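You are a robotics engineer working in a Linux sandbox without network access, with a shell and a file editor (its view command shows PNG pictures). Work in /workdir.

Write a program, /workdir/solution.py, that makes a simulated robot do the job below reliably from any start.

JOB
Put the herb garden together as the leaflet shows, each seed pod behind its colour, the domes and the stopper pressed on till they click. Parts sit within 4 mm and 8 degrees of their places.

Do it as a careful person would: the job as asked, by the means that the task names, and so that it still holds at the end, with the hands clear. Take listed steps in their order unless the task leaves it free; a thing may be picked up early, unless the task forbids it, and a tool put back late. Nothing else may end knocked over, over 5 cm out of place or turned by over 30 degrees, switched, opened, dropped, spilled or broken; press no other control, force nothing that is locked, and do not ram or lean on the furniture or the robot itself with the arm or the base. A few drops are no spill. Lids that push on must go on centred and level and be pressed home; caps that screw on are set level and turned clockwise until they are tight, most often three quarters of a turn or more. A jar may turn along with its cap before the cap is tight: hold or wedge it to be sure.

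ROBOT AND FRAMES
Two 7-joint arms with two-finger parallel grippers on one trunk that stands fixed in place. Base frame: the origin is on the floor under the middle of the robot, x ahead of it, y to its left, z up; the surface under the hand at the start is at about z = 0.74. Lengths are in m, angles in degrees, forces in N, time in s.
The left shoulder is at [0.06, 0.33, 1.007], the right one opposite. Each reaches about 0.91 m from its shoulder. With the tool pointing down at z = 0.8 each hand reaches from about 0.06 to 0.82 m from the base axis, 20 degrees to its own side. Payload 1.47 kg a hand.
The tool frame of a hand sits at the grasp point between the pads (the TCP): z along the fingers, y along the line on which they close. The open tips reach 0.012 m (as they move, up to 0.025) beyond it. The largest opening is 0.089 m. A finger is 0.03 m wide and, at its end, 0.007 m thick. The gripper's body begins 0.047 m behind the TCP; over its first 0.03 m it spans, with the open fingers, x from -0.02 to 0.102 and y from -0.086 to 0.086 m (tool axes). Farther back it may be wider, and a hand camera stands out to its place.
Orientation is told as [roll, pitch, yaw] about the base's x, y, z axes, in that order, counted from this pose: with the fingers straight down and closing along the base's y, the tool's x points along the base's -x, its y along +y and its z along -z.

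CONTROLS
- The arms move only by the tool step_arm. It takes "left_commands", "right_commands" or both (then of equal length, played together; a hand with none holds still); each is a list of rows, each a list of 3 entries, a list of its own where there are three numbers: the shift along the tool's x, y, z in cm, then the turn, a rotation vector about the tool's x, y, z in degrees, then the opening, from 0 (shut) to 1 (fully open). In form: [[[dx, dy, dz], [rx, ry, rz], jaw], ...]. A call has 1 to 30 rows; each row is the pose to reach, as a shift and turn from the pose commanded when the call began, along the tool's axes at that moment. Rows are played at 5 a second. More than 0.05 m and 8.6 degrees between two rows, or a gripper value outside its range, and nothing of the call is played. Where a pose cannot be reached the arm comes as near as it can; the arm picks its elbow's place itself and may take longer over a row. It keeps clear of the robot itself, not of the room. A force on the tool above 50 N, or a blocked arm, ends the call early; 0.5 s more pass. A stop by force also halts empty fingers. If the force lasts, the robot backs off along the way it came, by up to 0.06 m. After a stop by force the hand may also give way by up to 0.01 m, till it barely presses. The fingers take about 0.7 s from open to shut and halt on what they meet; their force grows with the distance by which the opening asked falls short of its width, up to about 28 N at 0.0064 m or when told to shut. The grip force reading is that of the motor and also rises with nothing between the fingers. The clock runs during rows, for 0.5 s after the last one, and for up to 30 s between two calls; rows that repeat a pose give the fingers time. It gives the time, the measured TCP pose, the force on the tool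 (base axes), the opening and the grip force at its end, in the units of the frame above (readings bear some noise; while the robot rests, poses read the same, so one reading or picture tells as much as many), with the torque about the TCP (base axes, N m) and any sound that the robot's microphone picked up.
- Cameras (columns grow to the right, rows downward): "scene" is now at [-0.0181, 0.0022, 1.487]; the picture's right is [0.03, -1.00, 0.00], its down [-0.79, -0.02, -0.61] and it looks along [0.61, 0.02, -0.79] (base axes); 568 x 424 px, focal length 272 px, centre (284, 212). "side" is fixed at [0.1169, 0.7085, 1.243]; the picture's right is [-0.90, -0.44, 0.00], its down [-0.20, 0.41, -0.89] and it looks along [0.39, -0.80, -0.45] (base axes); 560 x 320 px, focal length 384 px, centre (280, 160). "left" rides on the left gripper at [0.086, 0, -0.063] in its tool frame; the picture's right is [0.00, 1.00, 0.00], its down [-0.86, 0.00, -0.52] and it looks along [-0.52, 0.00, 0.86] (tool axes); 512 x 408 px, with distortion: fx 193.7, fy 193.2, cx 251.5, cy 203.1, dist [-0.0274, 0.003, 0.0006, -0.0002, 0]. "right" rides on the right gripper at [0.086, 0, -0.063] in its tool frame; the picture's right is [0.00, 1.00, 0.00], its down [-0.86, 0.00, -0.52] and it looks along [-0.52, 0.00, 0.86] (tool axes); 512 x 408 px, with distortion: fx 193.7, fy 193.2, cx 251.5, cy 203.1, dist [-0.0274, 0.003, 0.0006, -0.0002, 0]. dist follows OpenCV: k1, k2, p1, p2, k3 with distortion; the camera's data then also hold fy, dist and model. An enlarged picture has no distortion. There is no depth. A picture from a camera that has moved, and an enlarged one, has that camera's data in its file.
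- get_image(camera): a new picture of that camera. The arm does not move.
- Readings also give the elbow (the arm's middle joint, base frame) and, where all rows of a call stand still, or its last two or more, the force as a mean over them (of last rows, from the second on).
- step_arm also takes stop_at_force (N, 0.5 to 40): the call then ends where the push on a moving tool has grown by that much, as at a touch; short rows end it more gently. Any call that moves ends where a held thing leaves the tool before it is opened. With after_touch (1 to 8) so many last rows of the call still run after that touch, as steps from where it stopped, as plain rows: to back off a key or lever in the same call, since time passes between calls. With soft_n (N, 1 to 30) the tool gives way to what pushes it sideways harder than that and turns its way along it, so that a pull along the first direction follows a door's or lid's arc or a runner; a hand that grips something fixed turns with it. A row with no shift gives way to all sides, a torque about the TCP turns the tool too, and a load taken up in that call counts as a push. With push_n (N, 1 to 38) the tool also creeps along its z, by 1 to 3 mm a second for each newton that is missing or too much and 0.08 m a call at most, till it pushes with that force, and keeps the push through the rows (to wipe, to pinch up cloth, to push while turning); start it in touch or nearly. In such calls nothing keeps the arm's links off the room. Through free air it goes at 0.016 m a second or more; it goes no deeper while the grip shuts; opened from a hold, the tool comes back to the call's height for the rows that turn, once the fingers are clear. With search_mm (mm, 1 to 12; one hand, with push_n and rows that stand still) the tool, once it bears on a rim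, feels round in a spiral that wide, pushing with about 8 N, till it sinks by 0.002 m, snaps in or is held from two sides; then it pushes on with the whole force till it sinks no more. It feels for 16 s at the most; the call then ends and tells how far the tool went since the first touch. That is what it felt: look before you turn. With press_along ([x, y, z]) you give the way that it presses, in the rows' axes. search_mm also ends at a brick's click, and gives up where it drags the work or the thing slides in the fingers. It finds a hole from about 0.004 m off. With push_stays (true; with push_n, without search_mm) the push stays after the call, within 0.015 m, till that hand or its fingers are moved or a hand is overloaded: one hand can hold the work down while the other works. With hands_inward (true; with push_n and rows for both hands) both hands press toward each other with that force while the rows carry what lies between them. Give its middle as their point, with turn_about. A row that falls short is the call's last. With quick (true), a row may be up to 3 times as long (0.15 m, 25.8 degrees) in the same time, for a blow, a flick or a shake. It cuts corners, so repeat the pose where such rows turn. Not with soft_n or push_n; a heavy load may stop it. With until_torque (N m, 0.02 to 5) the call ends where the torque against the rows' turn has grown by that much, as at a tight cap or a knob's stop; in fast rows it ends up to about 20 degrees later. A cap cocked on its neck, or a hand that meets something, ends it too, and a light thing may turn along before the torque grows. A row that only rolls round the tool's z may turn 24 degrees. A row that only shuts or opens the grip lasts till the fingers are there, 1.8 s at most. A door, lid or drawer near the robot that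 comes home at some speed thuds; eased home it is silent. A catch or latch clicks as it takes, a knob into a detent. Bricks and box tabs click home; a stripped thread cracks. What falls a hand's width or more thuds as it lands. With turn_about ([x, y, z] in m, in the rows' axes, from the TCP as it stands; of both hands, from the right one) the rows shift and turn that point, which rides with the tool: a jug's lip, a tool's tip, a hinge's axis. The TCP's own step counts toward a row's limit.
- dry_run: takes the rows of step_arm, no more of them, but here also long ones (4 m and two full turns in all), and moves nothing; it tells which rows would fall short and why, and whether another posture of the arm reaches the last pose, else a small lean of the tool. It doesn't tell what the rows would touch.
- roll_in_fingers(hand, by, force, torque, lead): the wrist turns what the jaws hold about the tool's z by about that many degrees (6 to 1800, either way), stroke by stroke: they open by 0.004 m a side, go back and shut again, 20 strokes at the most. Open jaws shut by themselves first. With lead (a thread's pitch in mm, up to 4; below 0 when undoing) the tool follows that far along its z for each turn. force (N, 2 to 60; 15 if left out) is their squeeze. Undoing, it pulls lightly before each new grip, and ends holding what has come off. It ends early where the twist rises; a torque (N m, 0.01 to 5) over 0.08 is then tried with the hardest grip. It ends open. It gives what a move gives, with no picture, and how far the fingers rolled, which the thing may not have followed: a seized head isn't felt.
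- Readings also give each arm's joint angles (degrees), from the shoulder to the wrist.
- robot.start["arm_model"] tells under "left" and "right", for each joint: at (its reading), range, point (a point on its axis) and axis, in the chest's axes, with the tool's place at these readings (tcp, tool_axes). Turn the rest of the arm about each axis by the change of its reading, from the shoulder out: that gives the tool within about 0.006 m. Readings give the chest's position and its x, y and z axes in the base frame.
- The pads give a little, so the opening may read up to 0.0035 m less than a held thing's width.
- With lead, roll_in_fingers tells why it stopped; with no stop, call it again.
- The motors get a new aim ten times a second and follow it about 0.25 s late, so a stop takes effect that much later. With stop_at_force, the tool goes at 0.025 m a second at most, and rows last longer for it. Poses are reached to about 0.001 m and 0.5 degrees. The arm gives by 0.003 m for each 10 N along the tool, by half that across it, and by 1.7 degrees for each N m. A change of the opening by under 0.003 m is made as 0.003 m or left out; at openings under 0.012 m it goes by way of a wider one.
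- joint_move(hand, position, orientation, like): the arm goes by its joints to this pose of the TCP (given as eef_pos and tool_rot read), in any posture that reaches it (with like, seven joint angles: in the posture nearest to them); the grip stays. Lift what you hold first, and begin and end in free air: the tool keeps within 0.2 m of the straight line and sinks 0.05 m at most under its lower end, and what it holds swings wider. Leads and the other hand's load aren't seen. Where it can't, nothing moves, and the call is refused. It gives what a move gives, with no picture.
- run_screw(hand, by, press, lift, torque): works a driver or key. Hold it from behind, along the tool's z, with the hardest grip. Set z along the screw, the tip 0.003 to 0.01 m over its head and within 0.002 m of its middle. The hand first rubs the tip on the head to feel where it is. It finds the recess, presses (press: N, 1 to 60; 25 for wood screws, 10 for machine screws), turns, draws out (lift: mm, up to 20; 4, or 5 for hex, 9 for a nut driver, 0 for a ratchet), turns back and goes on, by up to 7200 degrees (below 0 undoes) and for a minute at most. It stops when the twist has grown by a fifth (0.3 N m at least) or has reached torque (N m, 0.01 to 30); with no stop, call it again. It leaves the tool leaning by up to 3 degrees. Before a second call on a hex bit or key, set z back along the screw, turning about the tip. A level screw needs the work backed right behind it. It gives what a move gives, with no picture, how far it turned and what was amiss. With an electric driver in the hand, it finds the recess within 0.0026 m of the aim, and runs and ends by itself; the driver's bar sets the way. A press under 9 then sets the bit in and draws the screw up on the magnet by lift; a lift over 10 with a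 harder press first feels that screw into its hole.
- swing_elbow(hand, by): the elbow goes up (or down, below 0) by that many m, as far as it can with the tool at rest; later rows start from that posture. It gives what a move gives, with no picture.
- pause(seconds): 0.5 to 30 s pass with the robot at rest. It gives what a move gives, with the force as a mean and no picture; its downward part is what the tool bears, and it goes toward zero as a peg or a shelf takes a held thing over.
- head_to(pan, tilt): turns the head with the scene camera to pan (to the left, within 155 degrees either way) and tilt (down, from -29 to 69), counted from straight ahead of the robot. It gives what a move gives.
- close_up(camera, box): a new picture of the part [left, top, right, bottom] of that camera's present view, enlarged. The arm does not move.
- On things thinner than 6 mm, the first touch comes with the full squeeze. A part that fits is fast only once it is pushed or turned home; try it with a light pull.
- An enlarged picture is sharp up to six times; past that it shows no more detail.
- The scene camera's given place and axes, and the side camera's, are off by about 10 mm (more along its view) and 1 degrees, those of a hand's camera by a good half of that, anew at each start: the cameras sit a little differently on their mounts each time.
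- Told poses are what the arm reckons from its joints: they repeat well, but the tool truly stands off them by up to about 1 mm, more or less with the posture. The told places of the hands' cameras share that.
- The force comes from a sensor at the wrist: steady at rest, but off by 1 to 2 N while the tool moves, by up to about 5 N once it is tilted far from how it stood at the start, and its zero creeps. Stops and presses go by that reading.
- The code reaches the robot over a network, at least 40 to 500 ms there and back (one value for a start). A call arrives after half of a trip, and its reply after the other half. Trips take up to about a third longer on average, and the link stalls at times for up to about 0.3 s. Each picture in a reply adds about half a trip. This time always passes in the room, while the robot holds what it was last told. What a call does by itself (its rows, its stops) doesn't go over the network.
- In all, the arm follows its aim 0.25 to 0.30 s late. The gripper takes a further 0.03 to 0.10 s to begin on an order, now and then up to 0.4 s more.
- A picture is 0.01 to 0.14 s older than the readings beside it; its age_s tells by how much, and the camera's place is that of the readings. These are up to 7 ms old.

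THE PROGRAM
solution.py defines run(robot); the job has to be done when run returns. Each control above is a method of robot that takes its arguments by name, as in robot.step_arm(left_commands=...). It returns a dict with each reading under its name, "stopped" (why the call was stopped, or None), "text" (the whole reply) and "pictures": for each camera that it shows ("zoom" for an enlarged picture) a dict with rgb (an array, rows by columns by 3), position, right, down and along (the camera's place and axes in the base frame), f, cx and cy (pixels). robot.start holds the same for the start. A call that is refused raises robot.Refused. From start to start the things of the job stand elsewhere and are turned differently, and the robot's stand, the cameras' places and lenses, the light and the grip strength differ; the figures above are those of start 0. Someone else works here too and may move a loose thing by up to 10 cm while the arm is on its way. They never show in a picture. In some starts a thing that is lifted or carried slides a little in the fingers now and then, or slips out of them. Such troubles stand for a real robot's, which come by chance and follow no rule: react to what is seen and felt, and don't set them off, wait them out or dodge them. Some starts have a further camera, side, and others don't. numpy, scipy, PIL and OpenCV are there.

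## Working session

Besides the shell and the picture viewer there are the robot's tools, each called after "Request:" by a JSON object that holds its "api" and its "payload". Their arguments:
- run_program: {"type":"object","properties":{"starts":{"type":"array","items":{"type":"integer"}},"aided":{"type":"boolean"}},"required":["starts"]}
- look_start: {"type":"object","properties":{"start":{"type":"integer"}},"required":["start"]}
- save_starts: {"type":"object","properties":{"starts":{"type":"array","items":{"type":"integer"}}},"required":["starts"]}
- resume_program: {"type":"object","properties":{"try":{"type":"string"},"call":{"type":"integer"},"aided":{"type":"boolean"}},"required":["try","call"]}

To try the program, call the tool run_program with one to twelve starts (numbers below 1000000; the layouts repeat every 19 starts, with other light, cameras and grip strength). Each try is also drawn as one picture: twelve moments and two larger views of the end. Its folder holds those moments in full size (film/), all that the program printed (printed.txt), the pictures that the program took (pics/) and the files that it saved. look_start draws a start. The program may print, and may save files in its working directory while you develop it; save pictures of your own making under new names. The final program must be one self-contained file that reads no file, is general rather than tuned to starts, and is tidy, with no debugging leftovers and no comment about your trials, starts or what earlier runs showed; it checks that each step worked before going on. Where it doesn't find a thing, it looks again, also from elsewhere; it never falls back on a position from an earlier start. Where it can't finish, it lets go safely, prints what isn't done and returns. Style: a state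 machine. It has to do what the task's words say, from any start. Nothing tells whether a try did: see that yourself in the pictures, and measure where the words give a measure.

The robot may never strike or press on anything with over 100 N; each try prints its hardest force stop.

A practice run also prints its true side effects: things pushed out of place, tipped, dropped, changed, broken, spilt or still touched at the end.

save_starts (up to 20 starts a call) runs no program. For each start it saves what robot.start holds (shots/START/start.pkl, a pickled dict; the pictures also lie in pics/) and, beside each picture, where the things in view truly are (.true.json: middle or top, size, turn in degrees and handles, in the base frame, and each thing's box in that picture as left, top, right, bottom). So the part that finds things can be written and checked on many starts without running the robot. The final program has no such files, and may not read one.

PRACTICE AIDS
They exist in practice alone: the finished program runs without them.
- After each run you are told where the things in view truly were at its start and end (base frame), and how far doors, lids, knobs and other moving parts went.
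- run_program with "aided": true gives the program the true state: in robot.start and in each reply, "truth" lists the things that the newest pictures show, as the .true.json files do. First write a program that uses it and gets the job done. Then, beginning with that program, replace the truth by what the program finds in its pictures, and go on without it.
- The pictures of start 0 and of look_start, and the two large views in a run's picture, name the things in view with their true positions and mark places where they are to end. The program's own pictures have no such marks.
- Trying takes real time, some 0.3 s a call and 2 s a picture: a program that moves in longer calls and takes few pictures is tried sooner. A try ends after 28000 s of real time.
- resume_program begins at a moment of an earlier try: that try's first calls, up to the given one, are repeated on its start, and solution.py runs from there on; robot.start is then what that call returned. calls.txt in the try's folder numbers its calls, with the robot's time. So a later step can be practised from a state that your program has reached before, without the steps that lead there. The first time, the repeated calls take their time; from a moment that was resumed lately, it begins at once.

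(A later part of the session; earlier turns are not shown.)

```bash
cd /workdir/dev; cat p3b_find.py p4_hand.py p5_plan.py
```

```text
# ----------------------------------------------------------------------------------------------
# Finding things
# ----------------------------------------------------------------------------------------------


WOOD = (0, 0, -0.2), (0.12, 0.12, 1.0)
TRAY = (0.04, 0.14, -0.7), (0.12, 0.14, 1.2)


def tint(image):
    """Log ratios of red and of blue to green, and log brightness; light only adds to these."""
    red, green, blue = np.moveaxis(np.log(image + 4), -1, 0)
    return np.stack([red - green, blue - green, (red + green + blue) / 3], -1)


def wood_tint(views):
    """The tint of the table top, which is most of what is warm and bright in views of the table."""
    tints = np.concatenate([tint(view.image[::4, ::4]).reshape(-1, 3) for view in views])
    warm = tints[tints[:, 1] < -0.15]
    return np.median(warm[warm[:, 2] > np.median(warm[:, 2])], 0)


def likeness(view, colour, tolerance):
    """How well each pixel of a view matches a colour, from 0 to 1."""
    off = (tint(view.image) - view.hand.wood - colour) / tolerance
    return 1 / (1 + (0.7 * (off ** 2).sum(-1)) ** 2)


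def covered(view, things, margin):
    """The pixels of a view that things or the hand's own fingers cover."""
    mask = np.zeros(view.size[::-1], np.uint8)
    for shape, place in [(finger_shape(view.opening), view.tool)] + [(t.shape, t.pose) for t in things]:
        for triangle in view.project(apply(place, shape.triangles)).round().astype(np.int32):
            cv2.fillConvexPoly(mask, triangle, 1)
    return cv2.dilate(mask, np.ones((2 * margin + 1,) * 2)) > 0


def sample(view, layer, points):
    """The values of a picture's layer where points show; NaN outside the picture."""
    pixels = view.project(points)
    column, row = np.moveaxis(np.clip(pixels.round(), 0, view.size - 1).astype(int), -1, 0)
    return np.where(view.contains(pixels, 0)[..., None], layer[row, column], np.nan)


def best_sample(views, layers, points):
    """The highest value that any view's layer has where points show; NaN where none shows them."""
    return np.fmax.reduce([sample(view, layer[..., None], points)[..., 0] for view, layer in zip(views, layers)])


def bareness(view):
    """How well each pixel matches the table's wood or the trays."""
    return np.maximum(likeness(view, *WOOD), likeness(view, *TRAY))


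def patch_score(views, layers, rest, spots):
    """How well views show a thing's colour on it and bare ground beside it, for rows of (x, y, z, yaw)."""
    cos, sin = np.cos(np.radians(spots[:, 3:])), np.sin(np.radians(spots[:, 3:]))
    x, y, z = np.concatenate([rest.inside, *rest.beside]).T
    points = np.stack([cos * x - sin * y, sin * x + cos * y, z + 0 * cos], -1) + spots[:, None, :3]
    total, weight = 0, 0
    for view, layer in zip(views, layers):
        inside, low, high = np.split(sample(view, layer, points), [len(rest.inside), -len(rest.beside[1])], 1)
        seen = np.isfinite(inside[..., 0]).mean(1)
        beside = np.nan_to_num(np.fmax(low[..., 1], high[..., 1]), nan=0.6).mean(1)
        total, weight = total + np.nan_to_num(inside[..., 0]).mean(1) * beside * seen ** 2, weight + seen ** 3
    return total / np.maximum(weight, 1)


def proposals(views, layers, rest, floor, count):
    """The likeliest distinct places of a thing that rests in a given way, with their scores."""
    random = np.random.default_rng(0)
    step = np.array([1, 1, 0, 0]) * (2 * MM + rest.radius / 12) + [0, 0, 0, 8 * rest.turns]
    seeds = np.concatenate([view.cast(np.argwhere(layer[..., 0] > 0.3)[:, ::-1], floor + rest.height / 2)
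                            for view, layer in zip(views, layers)])
    seeds = np.unique((seeds[:, :2] / step[0] / 2).round(), axis=0) * step[0] * 2
    yaws = np.arange(0, 360, 12) if rest.turns else [0]
    spots = np.array([(x, y, floor, yaw) for x, y in seeds for yaw in yaws]).reshape(-1, 4)
    scores = np.concatenate([patch_score(views, layers, rest, part) for part in np.array_split(spots, 20)])
    found = []
    while len(found) < count and len(spots) and scores.max() > 0.15:
        best = first = spots[scores.argmax()]
        for shrink in (1, 1, 0.7, 0.5, 0.3, 0.2):
            trials = np.vstack([best, best + shrink * step * random.normal(size=(200, 4))])
            trial_scores = patch_score(views, layers, rest, trials)
            best = trials[trial_scores.argmax()]
        found.append((trial_scores.max(), flat_pose(*best) @ rest.pose))
        for spot in (first, best):
            near = length(spots[:, :2] - spot[:2]) < 0.015 + 0.6 * rest.radius
            scores[near & (np.abs(wrap(spots[:, 3] - spot[3])) < 60)] = 0
    return found


def colour_layers(views, kind, known):
    """For each view: where it shows the kind's colour, and where bare ground, leaving out known things."""
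    layers = []
    for view in views:
        colour = likeness(view, kind.colour, kind.tolerance)
        layers.append(np.dstack([colour, np.clip(bareness(view) - colour, 0, 1)]))
        layers[-1][covered(view, known, 2)] = np.nan
    return layers


def showing(views, point, margin=20):
    return [view for view in views if view.contains(view.project(point), margin)]


def detect(views, kind, known, count, floor=TRAY_FLOOR, unsure=1.5, least=0.14):
    """Up to `count` things of a kind, besides the known things, that rest within about `unsure` mm of a height."""
    layers = colour_layers(views, kind, known)
    rated = []
    for rank, rest in enumerate(kind.rests):
        for score, guess in proposals(views, layers, rest, floor, count + 3):
            middle = apply(guess, kind.shape.middle)
            if score > 0.25:
                slack = 3 + 30 * rest.radius
                spread = (slack, slack, unsure * kind.ranged, 0, 0, 3 * rest.turns)
                fit = Fit(showing(views, middle, 0), kind.shape, guess, spread, pose(middle), known)
                if score * fit.quality > least:
                    rated.append((score * fit.quality * (0.7 if rank else 1), Thing(kind, fit.pose)))
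    found = []
    for _, thing in sorted(rated, key=lambda entry: -entry[0]):
        if all(length(thing.middle - other.middle) > 0.03 for other in found):
            found.append(thing)
    return found[:count]


def still_there(views, thing, others):
    """Whether the views that show a thing's place show the thing."""
    seeing, kind = showing(views, thing.middle), thing.kind
    if not seeing:
        return True
    skin = apply(thing.pose @ inverse(kind.rests[0].pose), kind.rests[0].inside)
    colour = [sample(view, likeness(view, kind.colour, kind.tolerance)[..., None], skin) for view in seeing]
    fit = Fit(seeing, thing.shape, thing.pose, (1.5, 1.5, 1, 0, 0, 0.7), pose(thing.middle), others)
    return np.nanmean(colour) > 0.35 and fit.quality > 0.25


def read_labels(views, deck):
    """The herbs whose colours the deck's labels show, hole by hole."""
    labels = MM * np.array([lattice((x - 22, y - 5, DECK_TOP), (x + 22, y + 5, DECK_TOP), 3) for x, y in LABELS])
    tints = np.nanmedian([sample(view, tint(view.image), apply(deck.pose, labels)) for view in views], (0, 2))
    hues = np.array([KINDS[herb].colour[:2] for herb in HERBS])
    _, order = optimize.linear_sum_assignment(np.nan_to_num(tints[:, :2]) @ hues.T, maximize=True)
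    return [HERBS[index] for index in order]


def solve_mount(fits):
    """How a camera truly sits on its mount, from fits of one level thing seen from several sides.

    Returns the mount's correction, the thing's pose and the typical gap (mm) between shape and pictures.
    """
    place = fits[0].guess

    def gaps(values):
        mount, placed = nudge(np.eye(4), values[:6]), nudge(place, values[6:]) @ place
        rows = [values / (15, 15, 15, 2, 2, 2, 30, 30, 0.01, 0.02, 0.02, 5)]
        for view, points, normals, _, found, clearness in (match for fit in fits for match in fit.matches):
            pixels = view.pixels(apply(inverse(view.told @ mount) @ placed, points))
            rows.append(((pixels - found) * normals).sum(1) * clearness / view.scale(place[:3, 3]) / MM)
        return np.concatenate(rows)

    best = optimize.least_squares(gaps, np.zeros(12), loss="soft_l1")
    return nudge(np.eye(4), best.x[:6]), nudge(place, best.x[6:]) @ place, float(np.sqrt(np.mean(best.fun ** 2)))


# ----------------------------------------------------------------------------------------------
# The hands
# ----------------------------------------------------------------------------------------------


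class Setback(Exception):
    """A step did not work out."""


class Hand:
    """One arm with its gripper and camera."""

    FLIP = np.diag([-1.0, 1.0, -1.0])

    def __init__(self, robot, side):
        self.robot, self.side, start = robot, side, robot.start
        self.sign = 1 if side == "left" else -1
        self.arm = Kinematics(start["arm_model"][side], pose(start["chest position"], np.array(start["chest axes"]).T))
        self.jaw, self.held_width, self.clicked = FULL_OPENING, 0.0, False
        self.read(start)
        picture = start["pictures"][side]
        self.lens = inverse(self.pose) @ camera_pose(picture)
        self.focal, self.centre = picture["f"], np.array([picture["cx"], picture["cy"]])
        self.size = np.array(picture["rgb"].shape[1::-1])
        self.mount, self.wood, self.calibrated = np.eye(4), None, False

    @property
    def height(self):
        return self.pose[2, 3]

    @property
    def pads(self):
        """A level frame between the ends of the fingers, with x toward the camera's side."""
        return flat_pose(*apply(self.pose, (0, 0, tip_reach(self.opening) - 6 * MM)), bearing(self.pose[:3, 0]))

    def read(self, reply, asked=None):
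        """Takes in a reply.  Moves count from `goal`: the pose asked for if it was reached, else the one read."""
        angles = Rotation.from_euler("xyz", reply[self.side + "_tool_rot"], degrees=True)
        self.pose = pose(reply[self.side + "_eef_pos"], angles.as_matrix() @ self.FLIP)
        self.joints = np.array(reply[self.side + "_joint angles"])
        self.force = np.array(reply[self.side + "_force"])
        self.opening = reply[self.side + "_grip_width"]
        self.stopped = reply.get("stopped")
        reached = asked is not None and not self.stopped and length(asked[:3, 3] - self.pose[:3, 3]) < 2.5 * MM
        self.goal = asked if reached and length(turn_vector(asked[:3, :3].T @ self.pose[:3, :3])) < 1 else self.pose
        self.clicked |= any(word in str(reply.get("heard")) for word in ("snap", "click"))
        if self.opening < self.held_width - 5 * MM:
            self.held_width = 0.0
            raise Setback("the part slipped out of the fingers")

    def move(self, target=None, jaw=None, step=0.04, rest=1, **options):
        """Goes straight to a pose, in rows no longer than `step`, and rests there for some rows."""
        target = self.goal if target is None else target
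        self.jaw = self.jaw if jaw is None else min(jaw, FULL_OPENING)
        way = inverse(self.goal) @ target
        shift, twist = way[:3, 3], turn_vector(way[:3, :3])
        count = max(1, math.ceil(length(shift) / step), math.ceil(length(twist) / 8))
        shares = np.minimum(np.arange(1, count + rest + 1) / count, 1)[:30]
        rows = [[(100 * share * shift).tolist(), (share * twist).tolist(), self.jaw / FULL_OPENING] for share in shares]
        self.read(self.robot.step_arm(**{self.side + "_commands": rows}, **options), None if options else target)
        if self.stopped and not options:
            raise Setback(f"the {self.side} hand was stopped: {self.stopped}")
        if count > 30 and not self.stopped:
            self.move(target, None, step, rest, **options)

    def lower(self, height, force=3.0):
        """Goes gently straight down toward a height; tells whether it met something on the way."""
        self.move(raised(self.goal, height - self.goal[2, 3]), step=4 * MM, stop_at_force=force)
        return bool(self.stopped)

    def lift(self, height, idle):
        """Lifts what it holds and tells whether that came free; if more hangs on it, sets it down again."""
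        start = self.pose
        self.move(raised(start, height), step=0.01, rest=3)
        free = self.force[2] > idle[2] - 3
        if not free:
            self.move(start, step=4 * MM)
        return free

    def press(self, force, idle, **options):
        """Presses straight down on what it touches, then eases off; `idle` is the force read in free air."""
        down = (self.pose[:3, :3].T @ -UP).tolist()
        self.move(rest=9, push_n=float(np.clip(force + idle[2], 1, 38)), press_along=down, **options)
        self.move(rest=7, push_n=float(max(1, 1 + idle[2])), press_along=down)

    def swing(self, target, joints, splits=3):
        """Goes to a pose by the joints, into the posture nearest to the given one, if need be in stages."""
        angles = Rotation.from_matrix(target[:3, :3] @ self.FLIP).as_euler("xyz", degrees=True)
        try:
            reply = self.robot.joint_move(hand=self.side, position=target[:3, 3].tolist(),
                                          orientation=angles.tolist(), like=joints.tolist())
        except self.robot.Refused:
            if not splits:
                return self.move(target)
            halfway = (self.joints + joints) / 2
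            self.swing(self.arm.forward(halfway[None])[0][0], halfway, splits - 1)
            return self.swing(target, joints, splits - 1)
        self.read(reply, target)
        if self.stopped:
            raise Setback(f"the {self.side} hand was stopped: {self.stopped}")

    def picture(self, box):
        reply = self.robot.close_up(camera=self.side, box=[int(round(edge)) for edge in box])
        return View(reply["pictures"]["zoom"], self)

    def look(self, point, radius):
        """An enlarged picture of what lies round a point."""
        seen = apply(inverse(self.pose @ self.lens @ self.mount), point)
        depth = max(seen[2], 0.03)
        half = np.clip(2 * self.focal * radius / depth / self.size[1], 1 / 6, 1) * self.size / 2
        middle = np.clip(self.centre + self.focal * seen[:2] / depth, half, self.size - half)
        return self.picture([*(middle - half), *(middle + half)])


# ----------------------------------------------------------------------------------------------
# Room to move
# ----------------------------------------------------------------------------------------------


@functools.lru_cache(maxsize=64)
def hand_points(opening):
    """Points all over the fingers, the gripper, its camera and the wrist, in the tool's frame."""
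    boxes = [((x - a / 2, y - b / 2, z), (x + a / 2, y + b / 2, z + c), 4 + b / 4)
             for x, y, z, a, b, c in finger_boxes(opening)]
    boxes += [((-20, -55, -80), (102, 55, -47), 11), ((-40, -55, -170), (55, 55, -77), 16),
              ((-65, -65, -300), (65, 65, -170), 30)]
    return MM * np.concatenate([lattice(*box) for box in boxes])


class Terrain:
    """The heights of all that stands on the table, as they are and widened by several margins."""

    CELL, CORNER, SIZE = 2 * MM, np.array([0.0, -0.9]), (560, 900)
    PLOT = 4    # cells to the side of a plot, the unit of coarser maps
    MARGINS = (2, 4, 8, 16, 28)
    COSTS = np.array([np.inf, 1.0, 0.5, 0.2, 0.05, 0.0])

    def __init__(self, fixtures, things):
        heights = np.full(self.SIZE, TABLE, np.float32)
        triangles = np.concatenate([np.zeros((0, 3, 3))] + [apply(t.pose, t.shape.triangles) for t in things])
        for triangle in triangles[np.argsort(triangles[..., 2].max(1))]:
            cv2.fillConvexPoly(heights, self.cells(triangle)[:, ::-1].astype(np.int32), triangle[:, 2].max())
        self.heights = np.maximum(heights, fixtures)
        self.widened = [cv2.dilate(self.heights, disc(round(margin * MM / self.CELL))) for margin in self.MARGINS]

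    @classmethod
    def cells(cls, points):
        return np.clip(((points[..., :2] - cls.CORNER) / cls.CELL).round(), 0, np.subtract(cls.SIZE, 1)).astype(int)

    @classmethod
    def plots(cls, height):
        """The middles of all plots, at a height."""
        index = np.dstack(np.indices(np.floor_divide(cls.SIZE, cls.PLOT)))
        return np.insert((index + 0.5) * cls.PLOT * cls.CELL + cls.CORNER, 2, height, -1)

    def headroom(self, points, margin=None):
        """How far each set of points (last but one axis) stays above the terrain."""
        heights = self.heights if margin is None else self.widened[self.MARGINS.index(margin)]
        return (points[..., 2] - heights[tuple(np.moveaxis(self.cells(points), -1, 0))]).min(-1)

    def crowding(self, points):
        """A cost for each set of points that grows as they come nearer to anything."""
        return self.COSTS[sum(self.headroom(points, margin) > 0.5 * MM for margin in self.MARGINS)]


def map_fixtures(views, things):
    """Heights of the large things on the table that are no parts of the kit.

    They stand where no view shows the ground, and reach up as far as no view sees past them.
    """
    layers = [np.where(covered(view, things, 5), np.nan, bareness(view)) for view in views]
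    bare = best_sample(views, layers, Terrain.plots(TABLE))
    standing = ndimage.binary_opening(ndimage.binary_closing(bare < 0.3), np.ones((5, 5)))
    heights = np.zeros(standing.shape, np.float32)
    for z in TABLE + np.arange(0, 0.28, 0.02):
        standing &= ~ndimage.binary_opening(best_sample(views, layers, Terrain.plots(z)) > 0.3)
        heights[standing] = z + 0.02
    return np.kron(heights, np.ones((Terrain.PLOT,) * 2, np.float32))


def map_floors(views, things):
    """For each plot, the height of the open table or open tray that the views show there; else NaN."""
    masks = [covered(view, things, 2) for view in views]
    wood, tray = (best_sample(views, [np.where(mask, np.nan, likeness(view, *ground)) for view, mask in zip(views, masks)],
                              Terrain.plots(TABLE)) for ground in (WOOD, TRAY))
    open_ = [ndimage.binary_erosion(ndimage.median_filter((one > 0.4) & (one > other), 3), np.ones((5, 5)))
             for one, other in ((wood, tray), (tray, wood))]
    return np.select(open_, (TABLE, TRAY_FLOOR), np.nan)


def spread_out(points, poses):
    """Points of a tool's frame as they stand for each of many poses."""
    return points @ poses[:, :3, :3].transpose(0, 2, 1) + poses[:, None, :3, 3]


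def tool_costs(hand, tools, opening, terrain, lift, least_room=-0.15):
    """How awkward it is to come down on each of many tool poses from `lift` above; infinite if it can't be done."""
    costs, joints = np.full(len(tools), np.inf), np.zeros((len(tools), 7))
    index = np.flatnonzero((tools[:, 2, 2] < -0.4) & (np.abs(tools[:, 2, 1]) < 0.2)
                           & (length(tools[:, :2, 3] - hand.arm.shoulder[:2]) < 0.9))
    if len(index):
        costs[index] = terrain.crowding(spread_out(hand_points(opening), tools[index]))
        index = index[np.isfinite(costs[index])]
    if len(index):
        found, room = hand.arm.inverse(np.concatenate([tools[index], [raised(tool, lift) for tool in tools[index]]]))
        room = np.minimum(*np.split(room, 2))
        joints[index] = found[:len(index)]
        costs[index] += np.where(room > least_room, 1.2 * (1 - room) ** 2, np.inf)
    return costs, joints


def ladder(hand, tool, points, seed=None):
    """A tool pose raised ever higher over the loose parts, as far as the arm reaches, each with its joints."""
    lifts = TABLE + LOOSE_HEIGHT - apply(tool, points)[:, 2].min() + np.arange(0, 0.34, 0.02)
    poses = [raised(tool, max(0, lift)) for lift in lifts]
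    return [(place, joints) for place, joints, room in zip(poses, *hand.arm.inverse(poses, seed)) if room > -0.3]


def route(hand, target, terrain, load):
    """A low and clear way to a pose: a pose to rise to, then poses with their joints to swing to."""
    points = np.concatenate([hand_points(round(hand.opening, 3)), load])
    halfway = (hand.pose[:3, 3] + target[:3, 3]) / 2
    inward = 0.12 * unit((hand.arm.shoulder - halfway) * (1, 1, 0))
    first = ladder(hand, hand.pose, points, hand.joints) or [(hand.pose, hand.joints)]
    last = ladder(hand, target, points)
    ways = [[first, last]] + [[first, ladder(hand, pose(place, target[:3, :3]), points), last]
                              for place in (hand.pose[:3, 3], halfway + inward)]
    best, most = None, 2 * MM
    for level, way in sorted(itertools.product(range(17), range(3)), key=lambda pair: pair[0] + 4 * pair[1]):
        if all(ways[way]) and most < 0.028:
            stops = [rungs[min(level, len(rungs) - 1)] for rungs in ways[way]]
            path = np.concatenate([np.linspace(a[1], b[1], 50) for a, b in zip(stops, stops[1:])])
            headroom = terrain.headroom(spread_out(points, hand.arm.forward(path)[0]), 16).min()
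            if headroom > most + 2 * MM:
                best, most = stops, headroom
    if best is None:
        raise Setback(f"there is no clear way for the {hand.side} hand")
    return best[0][0], best[1:]
```

```bash
cd /workdir/dev; cat p5b_scene.py; sed -n 1,230p p6_machine.py
```

```text
# ----------------------------------------------------------------------------------------------
# What is known of the table
# ----------------------------------------------------------------------------------------------


class Scene:
    """The garden as far as it is built, the loose parts, and the heights of everything else."""

    def __init__(self):
        self.seats = leaflet(HERBS)
        self.built, self.loose = {}, []
        self.fixtures, self.floors = np.full(Terrain.SIZE, TABLE + 0.15, np.float32), None
        self.random = np.random.default_rng(0)
        self.extent = np.zeros((0, 2))     # points that are known to lie over the table

    def things(self, *without):
        return [thing for thing in [*self.built.values(), *self.loose] if thing not in without]

    def terrain(self, *without):
        return Terrain(self.fixtures, self.things(*without))

    def open_seats(self):
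        return [seat for seat in self.seats if seat.name not in self.built]

    def seat_places(self, seat):
        """The poses in which a part sits rightly in a seat."""
        places = self.built["tank"].pose @ seat.pose @ seat.kind.likes
        return places[places[:, 2, 2] > 0.9]

    def spare_places(self, kind, rest, count):
        """Poses in which a part may be put aside on open ground, mostly where both hands reach well."""
        spots = Terrain.plots(0)[np.isfinite(self.floors)]
        spots = spots[spatial.Delaunay(self.extent).find_simplex(spots[:, :2]) >= 0].repeat(4, 0)
        footprint, places = np.concatenate([rest.inside, rest.beside[0]]), []
        for x, y, _ in spots[np.argsort(length(spots) + self.random.uniform(0, 1, len(spots)) ** 0.3)]:
            yaw = self.random.uniform(0, 360)
            floors = self.floors[tuple((Terrain.cells(apply(flat_pose(x, y, 0, yaw), footprint)) // Terrain.PLOT).T)]
            if np.ptp(floors) == 0 and len(places) < count:
                places.append(flat_pose(x, y, floors[0], yaw) @ rest.pose)
        return places

    def move_garden(self, motion):
        """Moves all that is built along the table, as far as a motion does."""
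        tank = self.built["tank"].pose
        moved = motion @ tank
        motion = flat_pose(*moved[:2, 3], TABLE, bearing(moved[:3, 0])) @ inverse(tank)
        for thing in self.built.values():
            thing.pose = motion @ thing.pose

    def find_garden(self, views):
        """Finds where the garden stands, by its deck once that is on and else by its tank."""
        kind = KINDS["deck" if "deck" in self.built else "tank"]
        base = self.built.get(kind.name)
        guesses = [base.pose] if base else []
        for thing in detect(views, kind, self.loose, 1, base.pose[2, 3] if base else TABLE, 0):
            guesses += [thing.pose, thing.twin]
        fits = [Fit(showing(views, guess[:3, 3], 0), kind.shape, guess, (2, 2, 0, 0, 0, 1), guess, self.things(base))
                for guess in guesses]
        if not any(fit.quality > 0.25 for fit in fits):
            raise Setback(f"the {kind.name} is not in sight")
        fit = likeliest(*fits, doubt=1.15 if base else 1)
        if base is None:
            self.built[kind.name] = Thing(kind, fit.pose)
        elif fit.guess is not base.pose:
            self.move_garden(fit.pose @ inverse(base.pose))

    def take_stock(self, views):
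        """Finds the garden and all the loose parts that are not where they were last seen."""
        self.loose = [thing for thing in self.loose if still_there(views, thing, self.things(thing))]
        self.find_garden(views)
        for kind in KINDS.values():
            count = sum(seat.kind is kind for seat in self.open_seats())
            count -= sum(thing.kind is kind for thing in self.loose)
            for thing in detect(views, kind, self.things(), count) if count else []:
                self.loose.append(thing)
                if kind.name == "deck":
                    self.seats = leaflet(read_labels(views, thing))
        self.fixtures, self.floors = map_fixtures(views, self.things()), map_floors(views, self.things())
        self.extent = np.concatenate([self.extent] + [apply(t.pose, t.shape.corners[::7])[:, :2] for t in self.things()])


# ----------------------------------------------------------------------------------------------
# The job
# ----------------------------------------------------------------------------------------------


class State(enum.Enum):
    CALIBRATE = enum.auto()
    SURVEY = enum.auto()
    CHOOSE = enum.auto()
    APPROACH = enum.auto()
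    GRASP = enum.auto()
    CARRY = enum.auto()
    FEEL = enum.auto()
    ALIGN = enum.auto()
    INSERT = enum.auto()
    RELEASE = enum.auto()
    CHECK = enum.auto()
    PRESS = enum.auto()
    PUT_ASIDE = enum.auto()
    RECOVER = enum.auto()
    FINISH = enum.auto()
    DONE = enum.auto()


class Gardener:
    """The state machine.  Each state is the method of its name, and returns the state to follow."""

    HOVER = 0.07
    PEEK = 0.035
    PATIENCE = 16
    STATIONS = [(0.41, 0.4), (0.41, 0.12), (0.55, 0.1), (0.55, 0.45), (0.33, 0.55), (0.33, 0.0)]
    NUDGES = [(0, 0), (0, 0), (0.7, 0), (-0.7, 0), (0, 0.7), (0, -0.7), (1.4, 0), (-1.4, 0)]

    def __init__(self, robot):
        self.robot = robot
        self.hands = [Hand(robot, "left"), Hand(robot, "right")]
        self.scene = Scene()
        self.hand = self.hands[0]
        self.seat = self.thing = self.grip = None
        self.held = None        # the part's pose in the tool's frame
        self.aim = None         # the tool's pose with the part in its place
        self.fitting = None     # the part's place in the frame of the part that it goes into
        self.site = None        # the pose of that other part, as last measured
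        self.detour = None      # where to put the part aside, if it can't go straight to its place
        self.failed = None      # the state of the last setback
        self.setbacks = 0       # in this step of the leaflet
        self.misses = 0         # with this hold of the part
        self.short = 0.0        # how far above its place the part was let go
        self.presses = 0        # since the part was let go
        self.picks = []         # the tool poses tried in this step
        self.home = False       # whether the part has clicked or been felt to be home
        self.doubts = []

    def run(self):
        state = State.CALIBRATE
        while state is not State.DONE:
            if self.setbacks >= self.PATIENCE:
                state = State.FINISH
            try:
                state = getattr(self, state.name.lower())()
            except (Setback, self.robot.Refused) as problem:
                print(f"{self.seat.name if self.seat else 'start'}: {problem}")
                self.failed, self.setbacks = state, self.setbacks + 1
                state = State.DONE if state is State.FINISH else State.RECOVER

    # Getting about and looking

    def travel(self, target, jaw=None):
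        """Takes the working hand, with what it holds, over everything to a pose."""
        hand = self.hand
        if hand.held_width:
            start, stops = route(hand, target, self.scene.terrain(self.thing), apply(self.held, self.thing.kind.box))
        else:
            start, stops = route(hand, target, self.scene.terrain(), np.zeros((0, 3)))
        if start[2, 3] - hand.height > 3 * MM:
            hand.move(start, rest=0)
        for stop in stops:
            hand.swing(*stop)
        hand.move(target, jaw, rest=2)

    def park(self):
        place = pose((0.35, 0.45 * self.hand.sign, TABLE + 0.36), tool_axes(0))
        if length(place[:3, 3] - self.hand.pose[:3, 3]) > 0.02:
            self.travel(place)

    def use(self, hand):
        """Parks the other hand and works on with this one."""
        self.hand = next(other for other in self.hands if other is not hand)
        self.park()
        self.hand = hand

    def overview(self, hand):
        """Pictures of a hand's half of the table from high above; from more places after setbacks."""
        self.use(hand)
        views = []
        for ahead, aside in self.STATIONS[:2 + 2 * (self.setbacks // 2)]:
            self.travel(pose((ahead, aside * hand.sign, TABLE + 0.36), tool_axes(0, 32)), FULL_OPENING)
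            views.append(hand.picture([96, 0, 416, 256]))
        return views

    def locate(self, slack):
        """Measures the loose part, expected within about `slack` mm of where it was, and tells how far off it is."""
        thing, kind, rest = self.thing, self.thing.kind, self.thing.rest
        view = self.hand.look(thing.middle, max(0.06, thing.shape.radius))
        yaw = kind.rests[rest].turns * slack / 2
        level, askew = (slack, slack, kind.ranged, 0, 0, yaw), (slack, slack, 3, 3, 3, yaw)
        fit = likeliest(*[Fit([view], thing.shape, guess, spread, pose(thing.middle), self.scene.things(thing))
                          for guess, spread in ((thing.pose, level), (thing.pose, askew), (thing.twin, level))])
        if fit.quality < 0.3:
            self.scene.loose.remove(thing)
            raise Setback("the part is not where it was")
        before, thing.pose = thing.pose, fit.pose
        if fit.guess is not before:
            raise Setback("the part rests another way than it seemed")
        return length(fit.change[:2]) * MM

    def measure_hold(self, view):
        """Measures how the part sits in the fingers, in which it may have slid or turned."""
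        hand, thing, ranged = self.hand, self.thing, self.thing.kind.ranged
        fit = likeliest(*[Fit([view], thing.shape, hand.pose @ self.held, (3 * ranged, 0.7, 3, *turns), hand.pads)
                          for turns in ((0.2, 0.2 * ranged, 0.3), (0.4, 3, 0.4))], doubt=1.1)
        if fit.quality < 0.25:
            raise Setback("the part does not show in the fingers as it should")
        thing.pose, self.held = fit.pose, inverse(hand.pose) @ fit.pose

    def take_sight(self, views, close):
        """Measures the part and its place in one more picture and aims anew; tells how far off the part is."""
        hand, seat, thing = self.hand, self.seat, self.thing
        host = self.scene.built[seat.host]
        place = self.aim @ self.held
        mouth = place[:3, 3] + seat.depth * UP
        radius = 0.04 if close and seat.name != "deck" else np.clip(thing.shape.radius, 0.07, 0.13)
        views.append(hand.look((mouth + (hand.pose @ self.held)[:3, 3]) / 2, radius))
        self.measure_hold(views[-1])
        leans, turns = 0.7 * (seat.host == "post"), 0.8 * (not host.kind.round)
        site = Fit(views, host.shape, host.pose, (3, 3, 0.7 * thing.kind.ranged, leans, leans, turns), pose(mouth),
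                   self.scene.things(host))
        if site.quality < 0.25:
            raise Setback(f"the {seat.host} is not where it was")
        self.site = site.pose
        self.aim = site.pose @ self.fitting @ inverse(self.held)
        return length((self.aim @ self.held - thing.pose)[:2, 3])

    def let_go(self):
        hand = self.hand
        hand.held_width = 0.0
        hand.move(jaw=self.grip.opening)
        hand.move(raised(hand.pose, self.HOVER), step=0.025, rest=2)

    # Planning

    def place_costs(self, hand, opening, held, places, terrain, least_room=-0.15):
        """Tool poses that put a held part at each of some places, with their costs and joints."""
        tools = places @ inverse(held)
        costs, joints = tool_costs(hand, tools, opening, terrain, self.seat.depth + self.PEEK, least_room)
        mouths = places[:, None, :3, 3] + (self.seat.depth + 2 * MM) * UP
        eyes = (tools @ hand.lens)[:, None, :3, 3] + self.seat.depth * UP
        sights = mouths + np.linspace(0.3, 0.8, 50)[:, None] * (eyes - mouths)
        return tools, costs + 0.6 * (terrain.headroom(sights) < 0), joints

    def plans(self, thing, grips, places):
        """The ways to take a part to one of some places: their cost, the hand, the grip and the part's pose."""
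        terrain, likes = self.scene.terrain(thing), thing.pose @ thing.kind.likes
        for hand, grip in itertools.product(self.hands, grips):
            tools = likes @ grip.tool
            costs, joints = tool_costs(hand, tools, grip.opening, terrain, self.HOVER)
            if np.isfinite(costs).any():
                _, later, later_joints = self.place_costs(hand, grip.opening, inverse(grip.tool), places, terrain)
                rolls = np.abs(joints[:, 6:] - later_joints[:, 6]) + 0.5 * np.abs(joints[:, 6:] - hand.joints[6])
                costs += (later + rolls / 1200).min(1, initial=np.inf) + grip.cost + 0.1 * (hand is not self.hand)
                for pick in self.picks:
                    alike = length(turn_vector(pick[:3, :3].T @ tools[:, :3, :3])) < 25
                    costs += 0.5 * alike * (length(tools[:, :3, 3] - pick[:3, 3]) < 0.025)
                if np.isfinite(costs).any():
                    yield costs.min(), thing, hand, grip, likes[costs.argmin()]

    def detours(self, thing, places):
        """Plans that turn a fallen part, or else move a part to where it is easier to take; and where they put it."""
        kind, rest = thing.kind, thing.rest
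        fallen = kind.round and rest > 0
        grips = kind.turners[rest - 1] if fallen else kind.grips
        for goal in (rest - 1, rest) if fallen else (rest,):
            spare = [place @ kind.likes for place in self.scene.spare_places(kind, kind.rests[goal], 40)
                     if fallen or any(plan[0] < 2 for plan in self.plans(Thing(kind, place), grips, places))]
            spare = np.reshape(spare, (-1, 4, 4))
            plans = list(self.plans(thing, grips, spare))
            if plans:
                return plans, spare
        return [], None

    def take_aim(self, places):
        """Picks the easiest way to put the held part at one of some places."""
        hand, terrain = self.hand, self.scene.terrain(self.thing)
        tools, costs, joints = self.place_costs(hand, self.grip.opening, self.held, places, terrain, -0.3)
        if not np.isfinite(costs).any():
            raise Setback("the place is out of reach with this hold")
        self.aim = tools[(costs + np.abs(joints[:, 6] - hand.joints[6]) / 1200).argmin()]

    # States

    def calibrate(self):
        """Finds how a camera sits on its hand, by looking at one large part from several sides."""
        hand = next(hand for hand in self.hands if not hand.calibrated)
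        hand.mount = np.eye(4)
        views = self.overview(hand)
        hand.wood = wood_tint(views)
        self.scene.fixtures = map_fixtures(views, [])
        marks = [thing for name in ("deck", "lamp") for thing in detect(views, KINDS[name], [], 1, least=0.25)]
        if not marks:
            raise Setback(f"the {hand.side} camera shows neither the deck nor the lamp")
        mark = min(marks, key=lambda thing: abs(thing.middle[1] - hand.arm.shoulder[1]))
        seen = showing(views, mark.middle, 40)
        for heading, lean in ((-100, 0), (0, 25), (10, 0), (80, 0), (155, -15)):
            axes = tool_axes(bearing(mark.middle - hand.arm.shoulder) + heading + 7 * self.setbacks, lean)
            station = pose(mark.middle - 0.19 * axes[:, 2], axes)
            if hand.arm.inverse([station])[1][0] > -0.2:
                self.travel(station)
                seen.append(hand.look(mark.middle, mark.shape.radius))
        mark.pose[2, 3] = TRAY_FLOOR
        for spread in ((9, 9, 7, 0.7, 0.7, 1.5), (3, 3, 3, 0.3, 0.3, 0.5), (1, 1, 1, 0.2, 0.2, 0.3)):
            fits = [Fit([view], mark.shape, mark.pose, spread, pose(mark.middle)) for view in seen]
            hand.mount, mark.pose, gap = solve_mount(fits)
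        if gap > 0.8 or sum(fit.quality > 0.3 for fit in fits) < max(4, len(fits) - self.setbacks):
            raise Setback(f"the {hand.side} camera's pictures do not agree")
        hand.calibrated, self.setbacks = True, 0
        return State.SURVEY if all(hand.calibrated for hand in self.hands) else State.CALIBRATE

    def survey(self):
        """Looks over the whole table."""
        hands = sorted(self.hands, key=lambda hand: hand is not self.hand)
```

```bash
cd /workdir/dev; sed -n 231,460p p6_machine.py; cat tracer.py mk.sh rp.py
```

```text
        self.scene.take_stock([view for hand in hands for view in self.overview(hand)])
        return State.CHOOSE

    def choose(self):
        """Takes the leaflet's next step, and picks the part, the hand and the grip for it."""
        if not self.scene.open_seats():
            return State.FINISH
        self.seat = self.scene.open_seats()[0]
        kind, places = self.seat.kind, self.scene.seat_places(self.seat)
        things = [thing for thing in self.scene.loose if thing.kind is kind]
        if not things:
            raise Setback("the part is not in sight")
        plans = [plan for thing in things for plan in self.plans(thing, kind.grips, places)]
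        self.detour = None
        for thing in things:
            if not plans and self.setbacks:
                plans, self.detour = self.detours(thing, places)
        if not plans:
            self.scene.loose = [thing for thing in self.scene.loose if thing.kind is not kind]
            raise Setback("no hand can take the part to its place")
        _, self.thing, hand, self.grip, self.thing.pose = min(plans, key=lambda plan: plan[0])
        self.picks.append(self.thing.pose @ self.grip.tool)
        self.use(hand)
        return State.APPROACH

    def approach(self):
        """Goes over the part and makes sure of where it is."""
        self.travel(raised(self.thing.pose @ self.grip.tool, self.HOVER), self.grip.opening)
        self.locate(3)
        return State.GRASP

    def grasp(self):
        """Comes down round the part, looks whether it is still there, takes it and lifts it."""
        hand, thing = self.hand, self.thing
        target = thing.pose @ self.grip.tool
        hand.move(raised(target, min(self.HOVER, thing.top - TABLE + 6 * MM)), rest=0)
        if hand.lower(target[2, 3], 4) and hand.height > target[2, 3] + 2.5 * MM:
            raise Setback("the fingers met something on their way down")
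        if self.locate(2) > 4 * MM:
            raise Setback("the part is not between the fingers")
        idle = hand.force
        hand.move(jaw=0, rest=2)
        if abs(hand.opening - self.grip.width) > 3 * MM:
            raise Setback("the fingers did not close on the part")
        self.held = inverse(hand.pose) @ thing.pose
        self.held[1, 3] = inverse(self.grip.tool)[1, 3]
        hand.held_width, self.misses = hand.opening, 0
        if not hand.lift(0.02, idle):
            hand.held_width = 0.0
            raise Setback("the part is stuck fast")
        return State.CARRY if self.detour is None else State.PUT_ASIDE

    def carry(self):
        """Brings the part to where the camera sees both it and its place."""
        seat = self.seat
        self.take_aim(self.scene.seat_places(seat))
        self.fitting = inverse(self.scene.built[seat.host].pose) @ self.aim @ self.held
        peek = raised(self.aim, seat.depth + self.PEEK)
        if seat.name == "deck":
            peek = shifted(peek, -0.05 * self.scene.built["tank"].pose[:3, 1] - (0.03, 0, 0))
        self.hand.clicked = False
        self.travel(peek)
        return State.ALIGN if seat.kind.ranged else State.FEEL

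    def feel(self):
        """Touches the rim of the place with the part's foot, which tells how far from the camera that is."""
        hand, depth = self.hand, self.seat.depth
        for _ in range(3):
            self.take_sight([], False)
            rim = shifted(self.aim, 8 * MM * self.aim[:3, 1] + depth * UP)
            hand.move(raised(rim, 0.02), step=0.02, rest=2)
            if not hand.lower(rim[2, 3] - 0.015):
                hand.move(raised(rim, self.PEEK), step=0.02)
                raise Setback("the part does not meet the rim of its place")
            place, seen, pads = self.aim @ self.held, hand.pose @ self.held, hand.pads[:3, 3]
            sight, error = (seen - hand.pose @ hand.lens @ hand.mount)[:3, 3], rim[2, 3] - hand.height
            foot = seen[:3, 3] + sight * error / sight[2]
            pitch = turn(np.degrees(np.cross(unit(seen[:3, 3] - pads), unit(foot - pads))))
            self.held = inverse(hand.pose) @ pose(foot, pitch @ seen[:3, :3])
            self.aim = place @ inverse(self.held)
            hand.move(raised(hand.pose, 0.015), rest=0)
            hand.move(raised(self.aim, depth + 0.02), rest=3)
            if abs(error) < 3 * MM:
                return State.ALIGN
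        raise Setback("the part's foot is not where it shows")

    def align(self):
        """Brings the part just over its place, measuring both in the same pictures."""
        hand, seat, views = self.hand, self.seat, []
        self.take_sight(views, False)
        hand.move(raised(self.aim, seat.depth + self.PEEK / 2), step=0.03, rest=0)
        for _ in range(3):
            hand.move(raised(self.aim, seat.depth + 5 * MM), step=0.02, rest=3)
            if self.take_sight(views, True) < 0.8 * MM:
                break
        if seat.name not in ("filter", "lamp"):
            self.scene.move_garden(self.site @ inverse(self.scene.built[seat.host].pose))
        return State.INSERT

    def insert(self):
        """Lowers the part into its place, giving way sideways where it catches, and pushes it home.

        A loose fit that catches when it is more than half way in is left to slide the rest.
        """
        hand, seat = self.hand, self.seat
        ahead = unit(self.aim[:3, 0] * (1, 1, 0))
        nudge_ahead, nudge_aside = self.NUDGES[self.misses]
        target = shifted(self.aim, MM * (nudge_ahead * ahead + nudge_aside * np.cross(UP, ahead)))
        hand.move(raised(target, seat.depth + 3 * MM), rest=2)
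        idle, bottom, before = hand.force, target[2, 3], np.inf
        seated = bottom + seat.grab + 3.5 * MM
        while seated < hand.height < before - 1.5 * MM:
            if not hand.lower(bottom - 7 * MM):
                raise Setback("the part meets nothing in its place")
            before = hand.height
            if hand.height > seated or seat.name == "deck":
                hand.press(5, idle, soft_n=1.5)
        if hand.height > (seated if seat.force else bottom + seat.depth / 2):
            if hand.lift(bottom + seat.depth + 0.01 - hand.height, idle):
                raise Setback("the part does not go in")
        elif seat.force and not hand.clicked:
            hand.press(seat.force, idle)
        self.aim[:2, 3] = hand.pose[:2, 3]
        return State.RELEASE

    def release(self):
        self.thing.pose, self.short = self.aim @ self.held, max(0, self.hand.height - self.aim[2, 3])
        self.let_go()
        self.presses, self.home = 0, self.hand.clicked or not self.seat.force
        return State.CHECK

    def check(self):
        """Makes sure that the part sits in its place; one that sits askew and has not clicked is taken again."""
        thing, seat, scene = self.thing, self.seat, self.scene
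        view = self.hand.look(thing.middle, max(0.05, 1.25 * thing.shape.radius))
        turns, rise = 1.0 * (not thing.kind.round), min(10, 0.5 * self.short / MM)
        fit = likeliest(*[Fit([view], thing.shape, thing.pose, spread, pose(thing.pose[:3, 3]), scene.things(thing))
                          for spread in ((1.5, 1.5, 1 + rise, 1.5, 1.5, turns), (4, 4, 5 + rise, 7, 7, 3 * turns))])
        drift = (fit.pose - thing.pose)[:3, 3]
        askew = length(drift) > (8 if self.presses else 4) * MM or angle_between(fit.pose[:3, 2], UP) > seat.slant
        if fit.quality < 0.25 and not self.hand.clicked:
            scene.loose.remove(thing)
            raise Setback("the part is not in its place")
        if askew and not self.hand.clicked:
            thing.pose = fit.pose
            raise Setback("the part sits askew")
        if seat.force and fit.quality > 0.25 and not askew:
            thing.pose = shifted(thing.pose, drift * (1, 1, 0))
            scene.move_garden(pose((thing.pose - scene.built["tank"].pose @ seat.pose)[:3, 3]))
        if not self.home:
            if self.presses < 3:
                return State.PRESS
            self.doubts.append(seat.name)
        scene.loose.remove(thing)
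        scene.built[seat.name], thing.pose = thing, scene.built["tank"].pose @ seat.pose
        self.setbacks, self.picks = 0, []
        return State.CHOOSE

    def press(self):
        """Presses on the part with the shut finger tips until it clicks, or is felt to be home."""
        hand, axes = self.hand, self.aim[:3, :3]
        top = np.append(self.thing.middle[:2], self.thing.top)
        corner = -0.015 * np.sign(axes[2, 0]) * (abs(axes[2, 0]) > 0.08)
        target = pose(top - axes @ (corner, 0, tip_reach(0)), axes)
        self.presses += 1
        hand.move(raised(target, 0.03), jaw=0)
        hand.move(raised(target, 0.012), rest=2)
        idle = hand.force
        if not hand.lower(target[2, 3] - 5 * MM):
            raise Setback("the finger tips do not meet the part")
        for force in (30, 38):
            if not self.home:
                hand.press(force, idle)
                self.home = hand.clicked if self.seat.clicks else hand.height < target[2, 3] + 1.5 * MM
        hand.move(raised(hand.pose, 0.015), rest=0)
        hand.move(raised(self.aim, self.HOVER), jaw=self.grip.opening, rest=3)
        return State.CHECK

    def put_aside(self):
        """Puts the held part down on open ground: for a detour, or else where it was found."""
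        hand, thing = self.hand, self.thing
        if self.detour is None or self.misses > 1:
            spare = [thing.origin, *self.scene.spare_places(thing.kind, thing.kind.rests[0], 10)]
            self.detour = np.concatenate([place @ thing.kind.likes for place in spare])
        self.take_aim(self.detour)
        self.travel(raised(self.aim, 0.025))
        hand.lower(self.aim[2, 3] - 8 * MM, 2)
        thing.origin = thing.pose = self.aim @ self.held
        self.let_go()
        self.setbacks += 1
        return State.SURVEY

    def recover(self):
        """Gets the hand free after a setback, and decides where to take up the work."""
        hand = self.hand
        if hand.held_width:
            self.misses += 1
            tries = len(self.NUDGES) if self.failed is State.INSERT else 2
            return State.CARRY if self.detour is None and self.misses < tries else State.PUT_ASIDE
        if self.failed in (State.FEEL, State.ALIGN, State.INSERT):
            return State.RELEASE
        if self.failed in (State.APPROACH, State.CHECK) and self.thing in self.scene.loose and not hand.stopped:
            return State.CHOOSE
        if hand.height < TABLE + 0.3 and self.grip:
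            self.let_go()
        return State.SURVEY if all(hand.calibrated for hand in self.hands) else State.CALIBRATE

    def finish(self):
        """Tells how far the job got, puts down what is held and takes the hands away."""
        undone = [seat.name for seat in self.scene.open_seats()] + [f"{name} not pressed home" for name in self.doubts]
        print("Not done: " + ", ".join(undone) if undone else "The herb garden is put together.")
        if self.hand.held_width:
            with contextlib.suppress(Setback, self.robot.Refused):
                self.put_aside()
        if self.hand.held_width:
            self.hand.lower(TABLE)
            self.let_go()
        self.park()
        return State.DONE


def run(robot):
    Gardener(robot).run()


# ======== development trace (not part of the program) ========
import os, time, pickle
np.set_printoptions(precision=2, suppress=True, linewidth=200)
_T = dict(truth={}, n=0, state='', t=0, all=None, fits=[], scenes={})
_print = print; _log = open('log.txt', 'w')
def print(*a):
    _print(*a, file=_log, flush=True)
    if not str(a[0]).startswith(('  ', '[')): _print(f'[{_T["n"]}]', *a)
def _truth(lst):
    out = []
    for t in lst:
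        n = t['name']; x, y, z = t['centre']
        if 'tray' in n or 'leaf' in n: continue
        out.append((n, np.array(t['centre']), t['yaw'], t['tilt'], t['foot_top_z']))
    return out
class _Rb:
    def __init__(s, r): s._r = r; s.start = r.start; s.Refused = r.Refused
    def __getattr__(s, k):
        f = getattr(s._r, k)
        def g(**kw):
            try: r = f(**kw)
            except s.Refused as e: print('refused', k, str(e)[:80]); raise
            _T['n'] += 1; _T['t'] = r.get('time_s', _T['t']); _T['last'] = r
            if r.get('heard') or (r.get('stopped') and 'stop_at_force' not in kw): print('    call' if r.get('heard') == 'snap' else 'call', _T['n'], k, 'heard', r.get('heard'), 'stopped', r.get('stopped'))
            if k == 'close_up': _T['truth'] = r.get('truth') or []
            return r
        return g
def _wrap_state(name):
    f = getattr(Gardener, name)
    def g(self):
        _T['state'] = name; _T['g'] = self
        if name in ('choose', 'recover', 'survey', 'finish', 'press', 'put_aside'): print(f'[{_T["n"]} {_T["t"]:.0f}s cpu{time.process_time():.0f}] {name}')
        if name == 'choose': _T['scenes'][_T['n']] = dict(built={k: (t.kind.name, t.pose) for k, t in self.scene.built.items()}, loose=[(t.kind.name, t.pose) for t in self.scene.loose],
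            floors=self.scene.floors, extent=self.scene.extent, setbacks=self.setbacks, fixtures=self.scene.fixtures[::4, ::4].copy(), hand=self.hand.side, picks=list(self.picks))
        r = f(self)
        if name == 'choose' and r.name == 'APPROACH':
            T = self.thing.pose @ self.grip.tool
            print('  ==', self.seat.name, self.hand.side, 'at', self.thing.middle * 1000, 'heading %.0f lean %.0f' % (bearing(np.cross(UP, T[:3, 1])), math.degrees(math.asin(T[2, 0]))))
        if name == 'grasp': print('    call', _T['n'], 'width %.1f' % (self.hand.opening * 1000))
        if name == 'carry': T = self.aim; print('    call', _T['n'], 'place heading %.0f lean %.0f' % (bearing(np.cross(UP, T[:3, 1])), math.degrees(math.asin(T[2, 0]))), self.hand.joints.round())
        return r
    setattr(Gardener, name, g)
for _s in State:
    if _s.name != 'DONE': _wrap_state(_s.name.lower())
_fit = Fit.__init__
def _fit2(self, views, shape, guess, spread, frame=None, others=(), **kw):
    _fit(self, views, shape, guess, spread, frame, others, **kw)
    import sys
    if sys._getframe(1).f_code.co_name == 'detect' or not views: return
    name = [k for k, v in globals().items() if v is shape and k.isupper()][0]
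    print(f'    {_T["n"]} {_T["state"]:8s} {name:7s} q{self.quality:.2f} n{self.count} d{self.change}')
    v = views[-1]; fn = f'f{_T["n"]:03d}_{_T["state"]}.jpg'
    im = cv2.imread(fn) if os.path.exists(fn) else np.clip(v.image, 0, 255).astype('u1')[..., ::-1].copy()
    for u, w in v.edge_points(shape, self.pose, others, 150)[1]: cv2.circle(im, (int(u * 16), int(w * 16)), 12, (0, 0, 255), -1, cv2.LINE_AA, 4)
    cv2.imwrite(fn, im, [cv2.IMWRITE_JPEG_QUALITY, 92])
    _T['fits'].append(dict(n=_T['n'], state=_T['state'], name=name, views=[u.n for u in views], guess=guess, spread=spread, frame=frame, pose=self.pose, q=self.quality,
                           others=[(o.kind.name, o.pose) for o in others]))
Fit.__init__ = _fit2
_view = View.__init__
_T['views'] = {}
def _view2(self, picture, hand):
    _view(self, picture, hand); self.n = _T['n']
    _T['views'][self.n] = dict({k: v for k, v in picture.items() if k != 'rgb'}, T=hand.pose, w=hand.opening, side=hand.side, state=_T['state'], truth=_T['truth'])
View.__init__ = _view2
_lower = Hand.lower
def _lower2(self, height, *a, **kw):
    r = _lower(self, height, *a, **kw); print(f'    {_T["n"]} {_T["state"]:8s} lower {r} -> {(self.height - height) * 1000:.1f} F{self.force}'); return r
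Hand.lower = _lower2
_lift = Hand.lift
def _lift2(self, height, idle):
    r = _lift(self, height, idle); print(f'    {_T["n"]} {_T["state"]:8s} lift {r} dF{self.force - idle}'); return r
Hand.lift = _lift2
_press = Hand.press
def _press2(self, force, idle, **kw):
    p = self.pose[:3, 3]; r = _press(self, force, idle, **kw); print(f'    {_T["n"]} {_T["state"]:8s} press {force} idle{idle} moved{(self.pose[:3, 3] - p) * 1000} F{self.force}'); return r
Hand.press = _press2
_stock = Scene.take_stock
def _stock2(self, *a, **kw):
    r = _stock(self, *a, **kw); print('    stock', *[f'{t.kind.name}{(t.middle * 1000).round().astype(int)}t{math.degrees(math.acos(min(1, t.pose[2, 2]))):.0f}' for t in self.things() if t in self.loose or t.kind.name == 'tank'], [s.kind.name for s in self.seats[5:8]]); return r
Scene.take_stock = _stock2
_sm = solve_mount
def solve_mount(fits):
    M, P, gap = _sm(fits); print('    mount', M[:3, 3] * 1000, turn_vector(M[:3, :3]), 'gap %.2f' % gap); return M, P, gap
_run = run
def run(robot):
    try: _run(_Rb(robot))
    finally:
        g = _T.get('g')
        pickle.dump(dict(fits=_T['fits'], scenes=_T['scenes'], views=_T['views'], hands={h.side: (h.mount, h.wood, h.lens) for h in g.hands}), open('trace.pkl', 'wb'))
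#!/bin/bash
cd /workdir/dev
cat p1_geom.py kin.py p2_shape.py p2b_parts.py p2c_kinds.py p3_vision.py p3b_find.py p4_hand.py p5_plan.py p5b_scene.py p6_machine.py > core.py
cat core.py dbg.py > lib1.py
cat core.py tracer.py > ../solution.py
from data import *
import glob,json
MOUNTS=pickle.load(open('/workdir/dev/M.pkl','rb'))
class Run:
    def __init__(s,name):
        s.dir=sorted(glob.glob(f'/workdir/runs/{name}*'))[0]; s.t=pickle.load(open(s.dir+'/trace.pkl','rb')); s.cache={}
        s.files=sorted(glob.glob(s.dir+'/pics/*_zoom.png'),key=lambda f:int(f.split('/')[-1].split('_')[0])); s.ns=sorted(s.t['views'])
    def view(s,n):
        if n not in s.cache:
            d=dict(s.t['views'][n]); d['rgb']=cv2.imread(s.files[s.ns.index(n)])[...,::-1]
            m,w,l=s.t['hands'][d['side']]; m=MOUNTS.get((s.dir.split('/')[-1],d['side']),m); h=FakeHand(d['T'],d['w'],m); h.wood=w; h.lens=l; h.side=d['side']
            v=View(d,h); v.n=n; v.truth=d['truth']; s.cache[n]=v
        return s.cache[n]
    def fits(s,state=None,name=None): return [f for f in s.t['fits'] if state in (None,f['state']) and name in (None,f['name'])]
    def refit(s,f,**kw):
        a=dict(views=[s.view(n) for n in f['views']],shape=globals()[f['name']],guess=f['guess'],spread=f['spread'],frame=f['frame'],others=[Thing(KINDS[k],T) for k,T in f['others']]); a.update(kw)
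        return Fit(**a)
```

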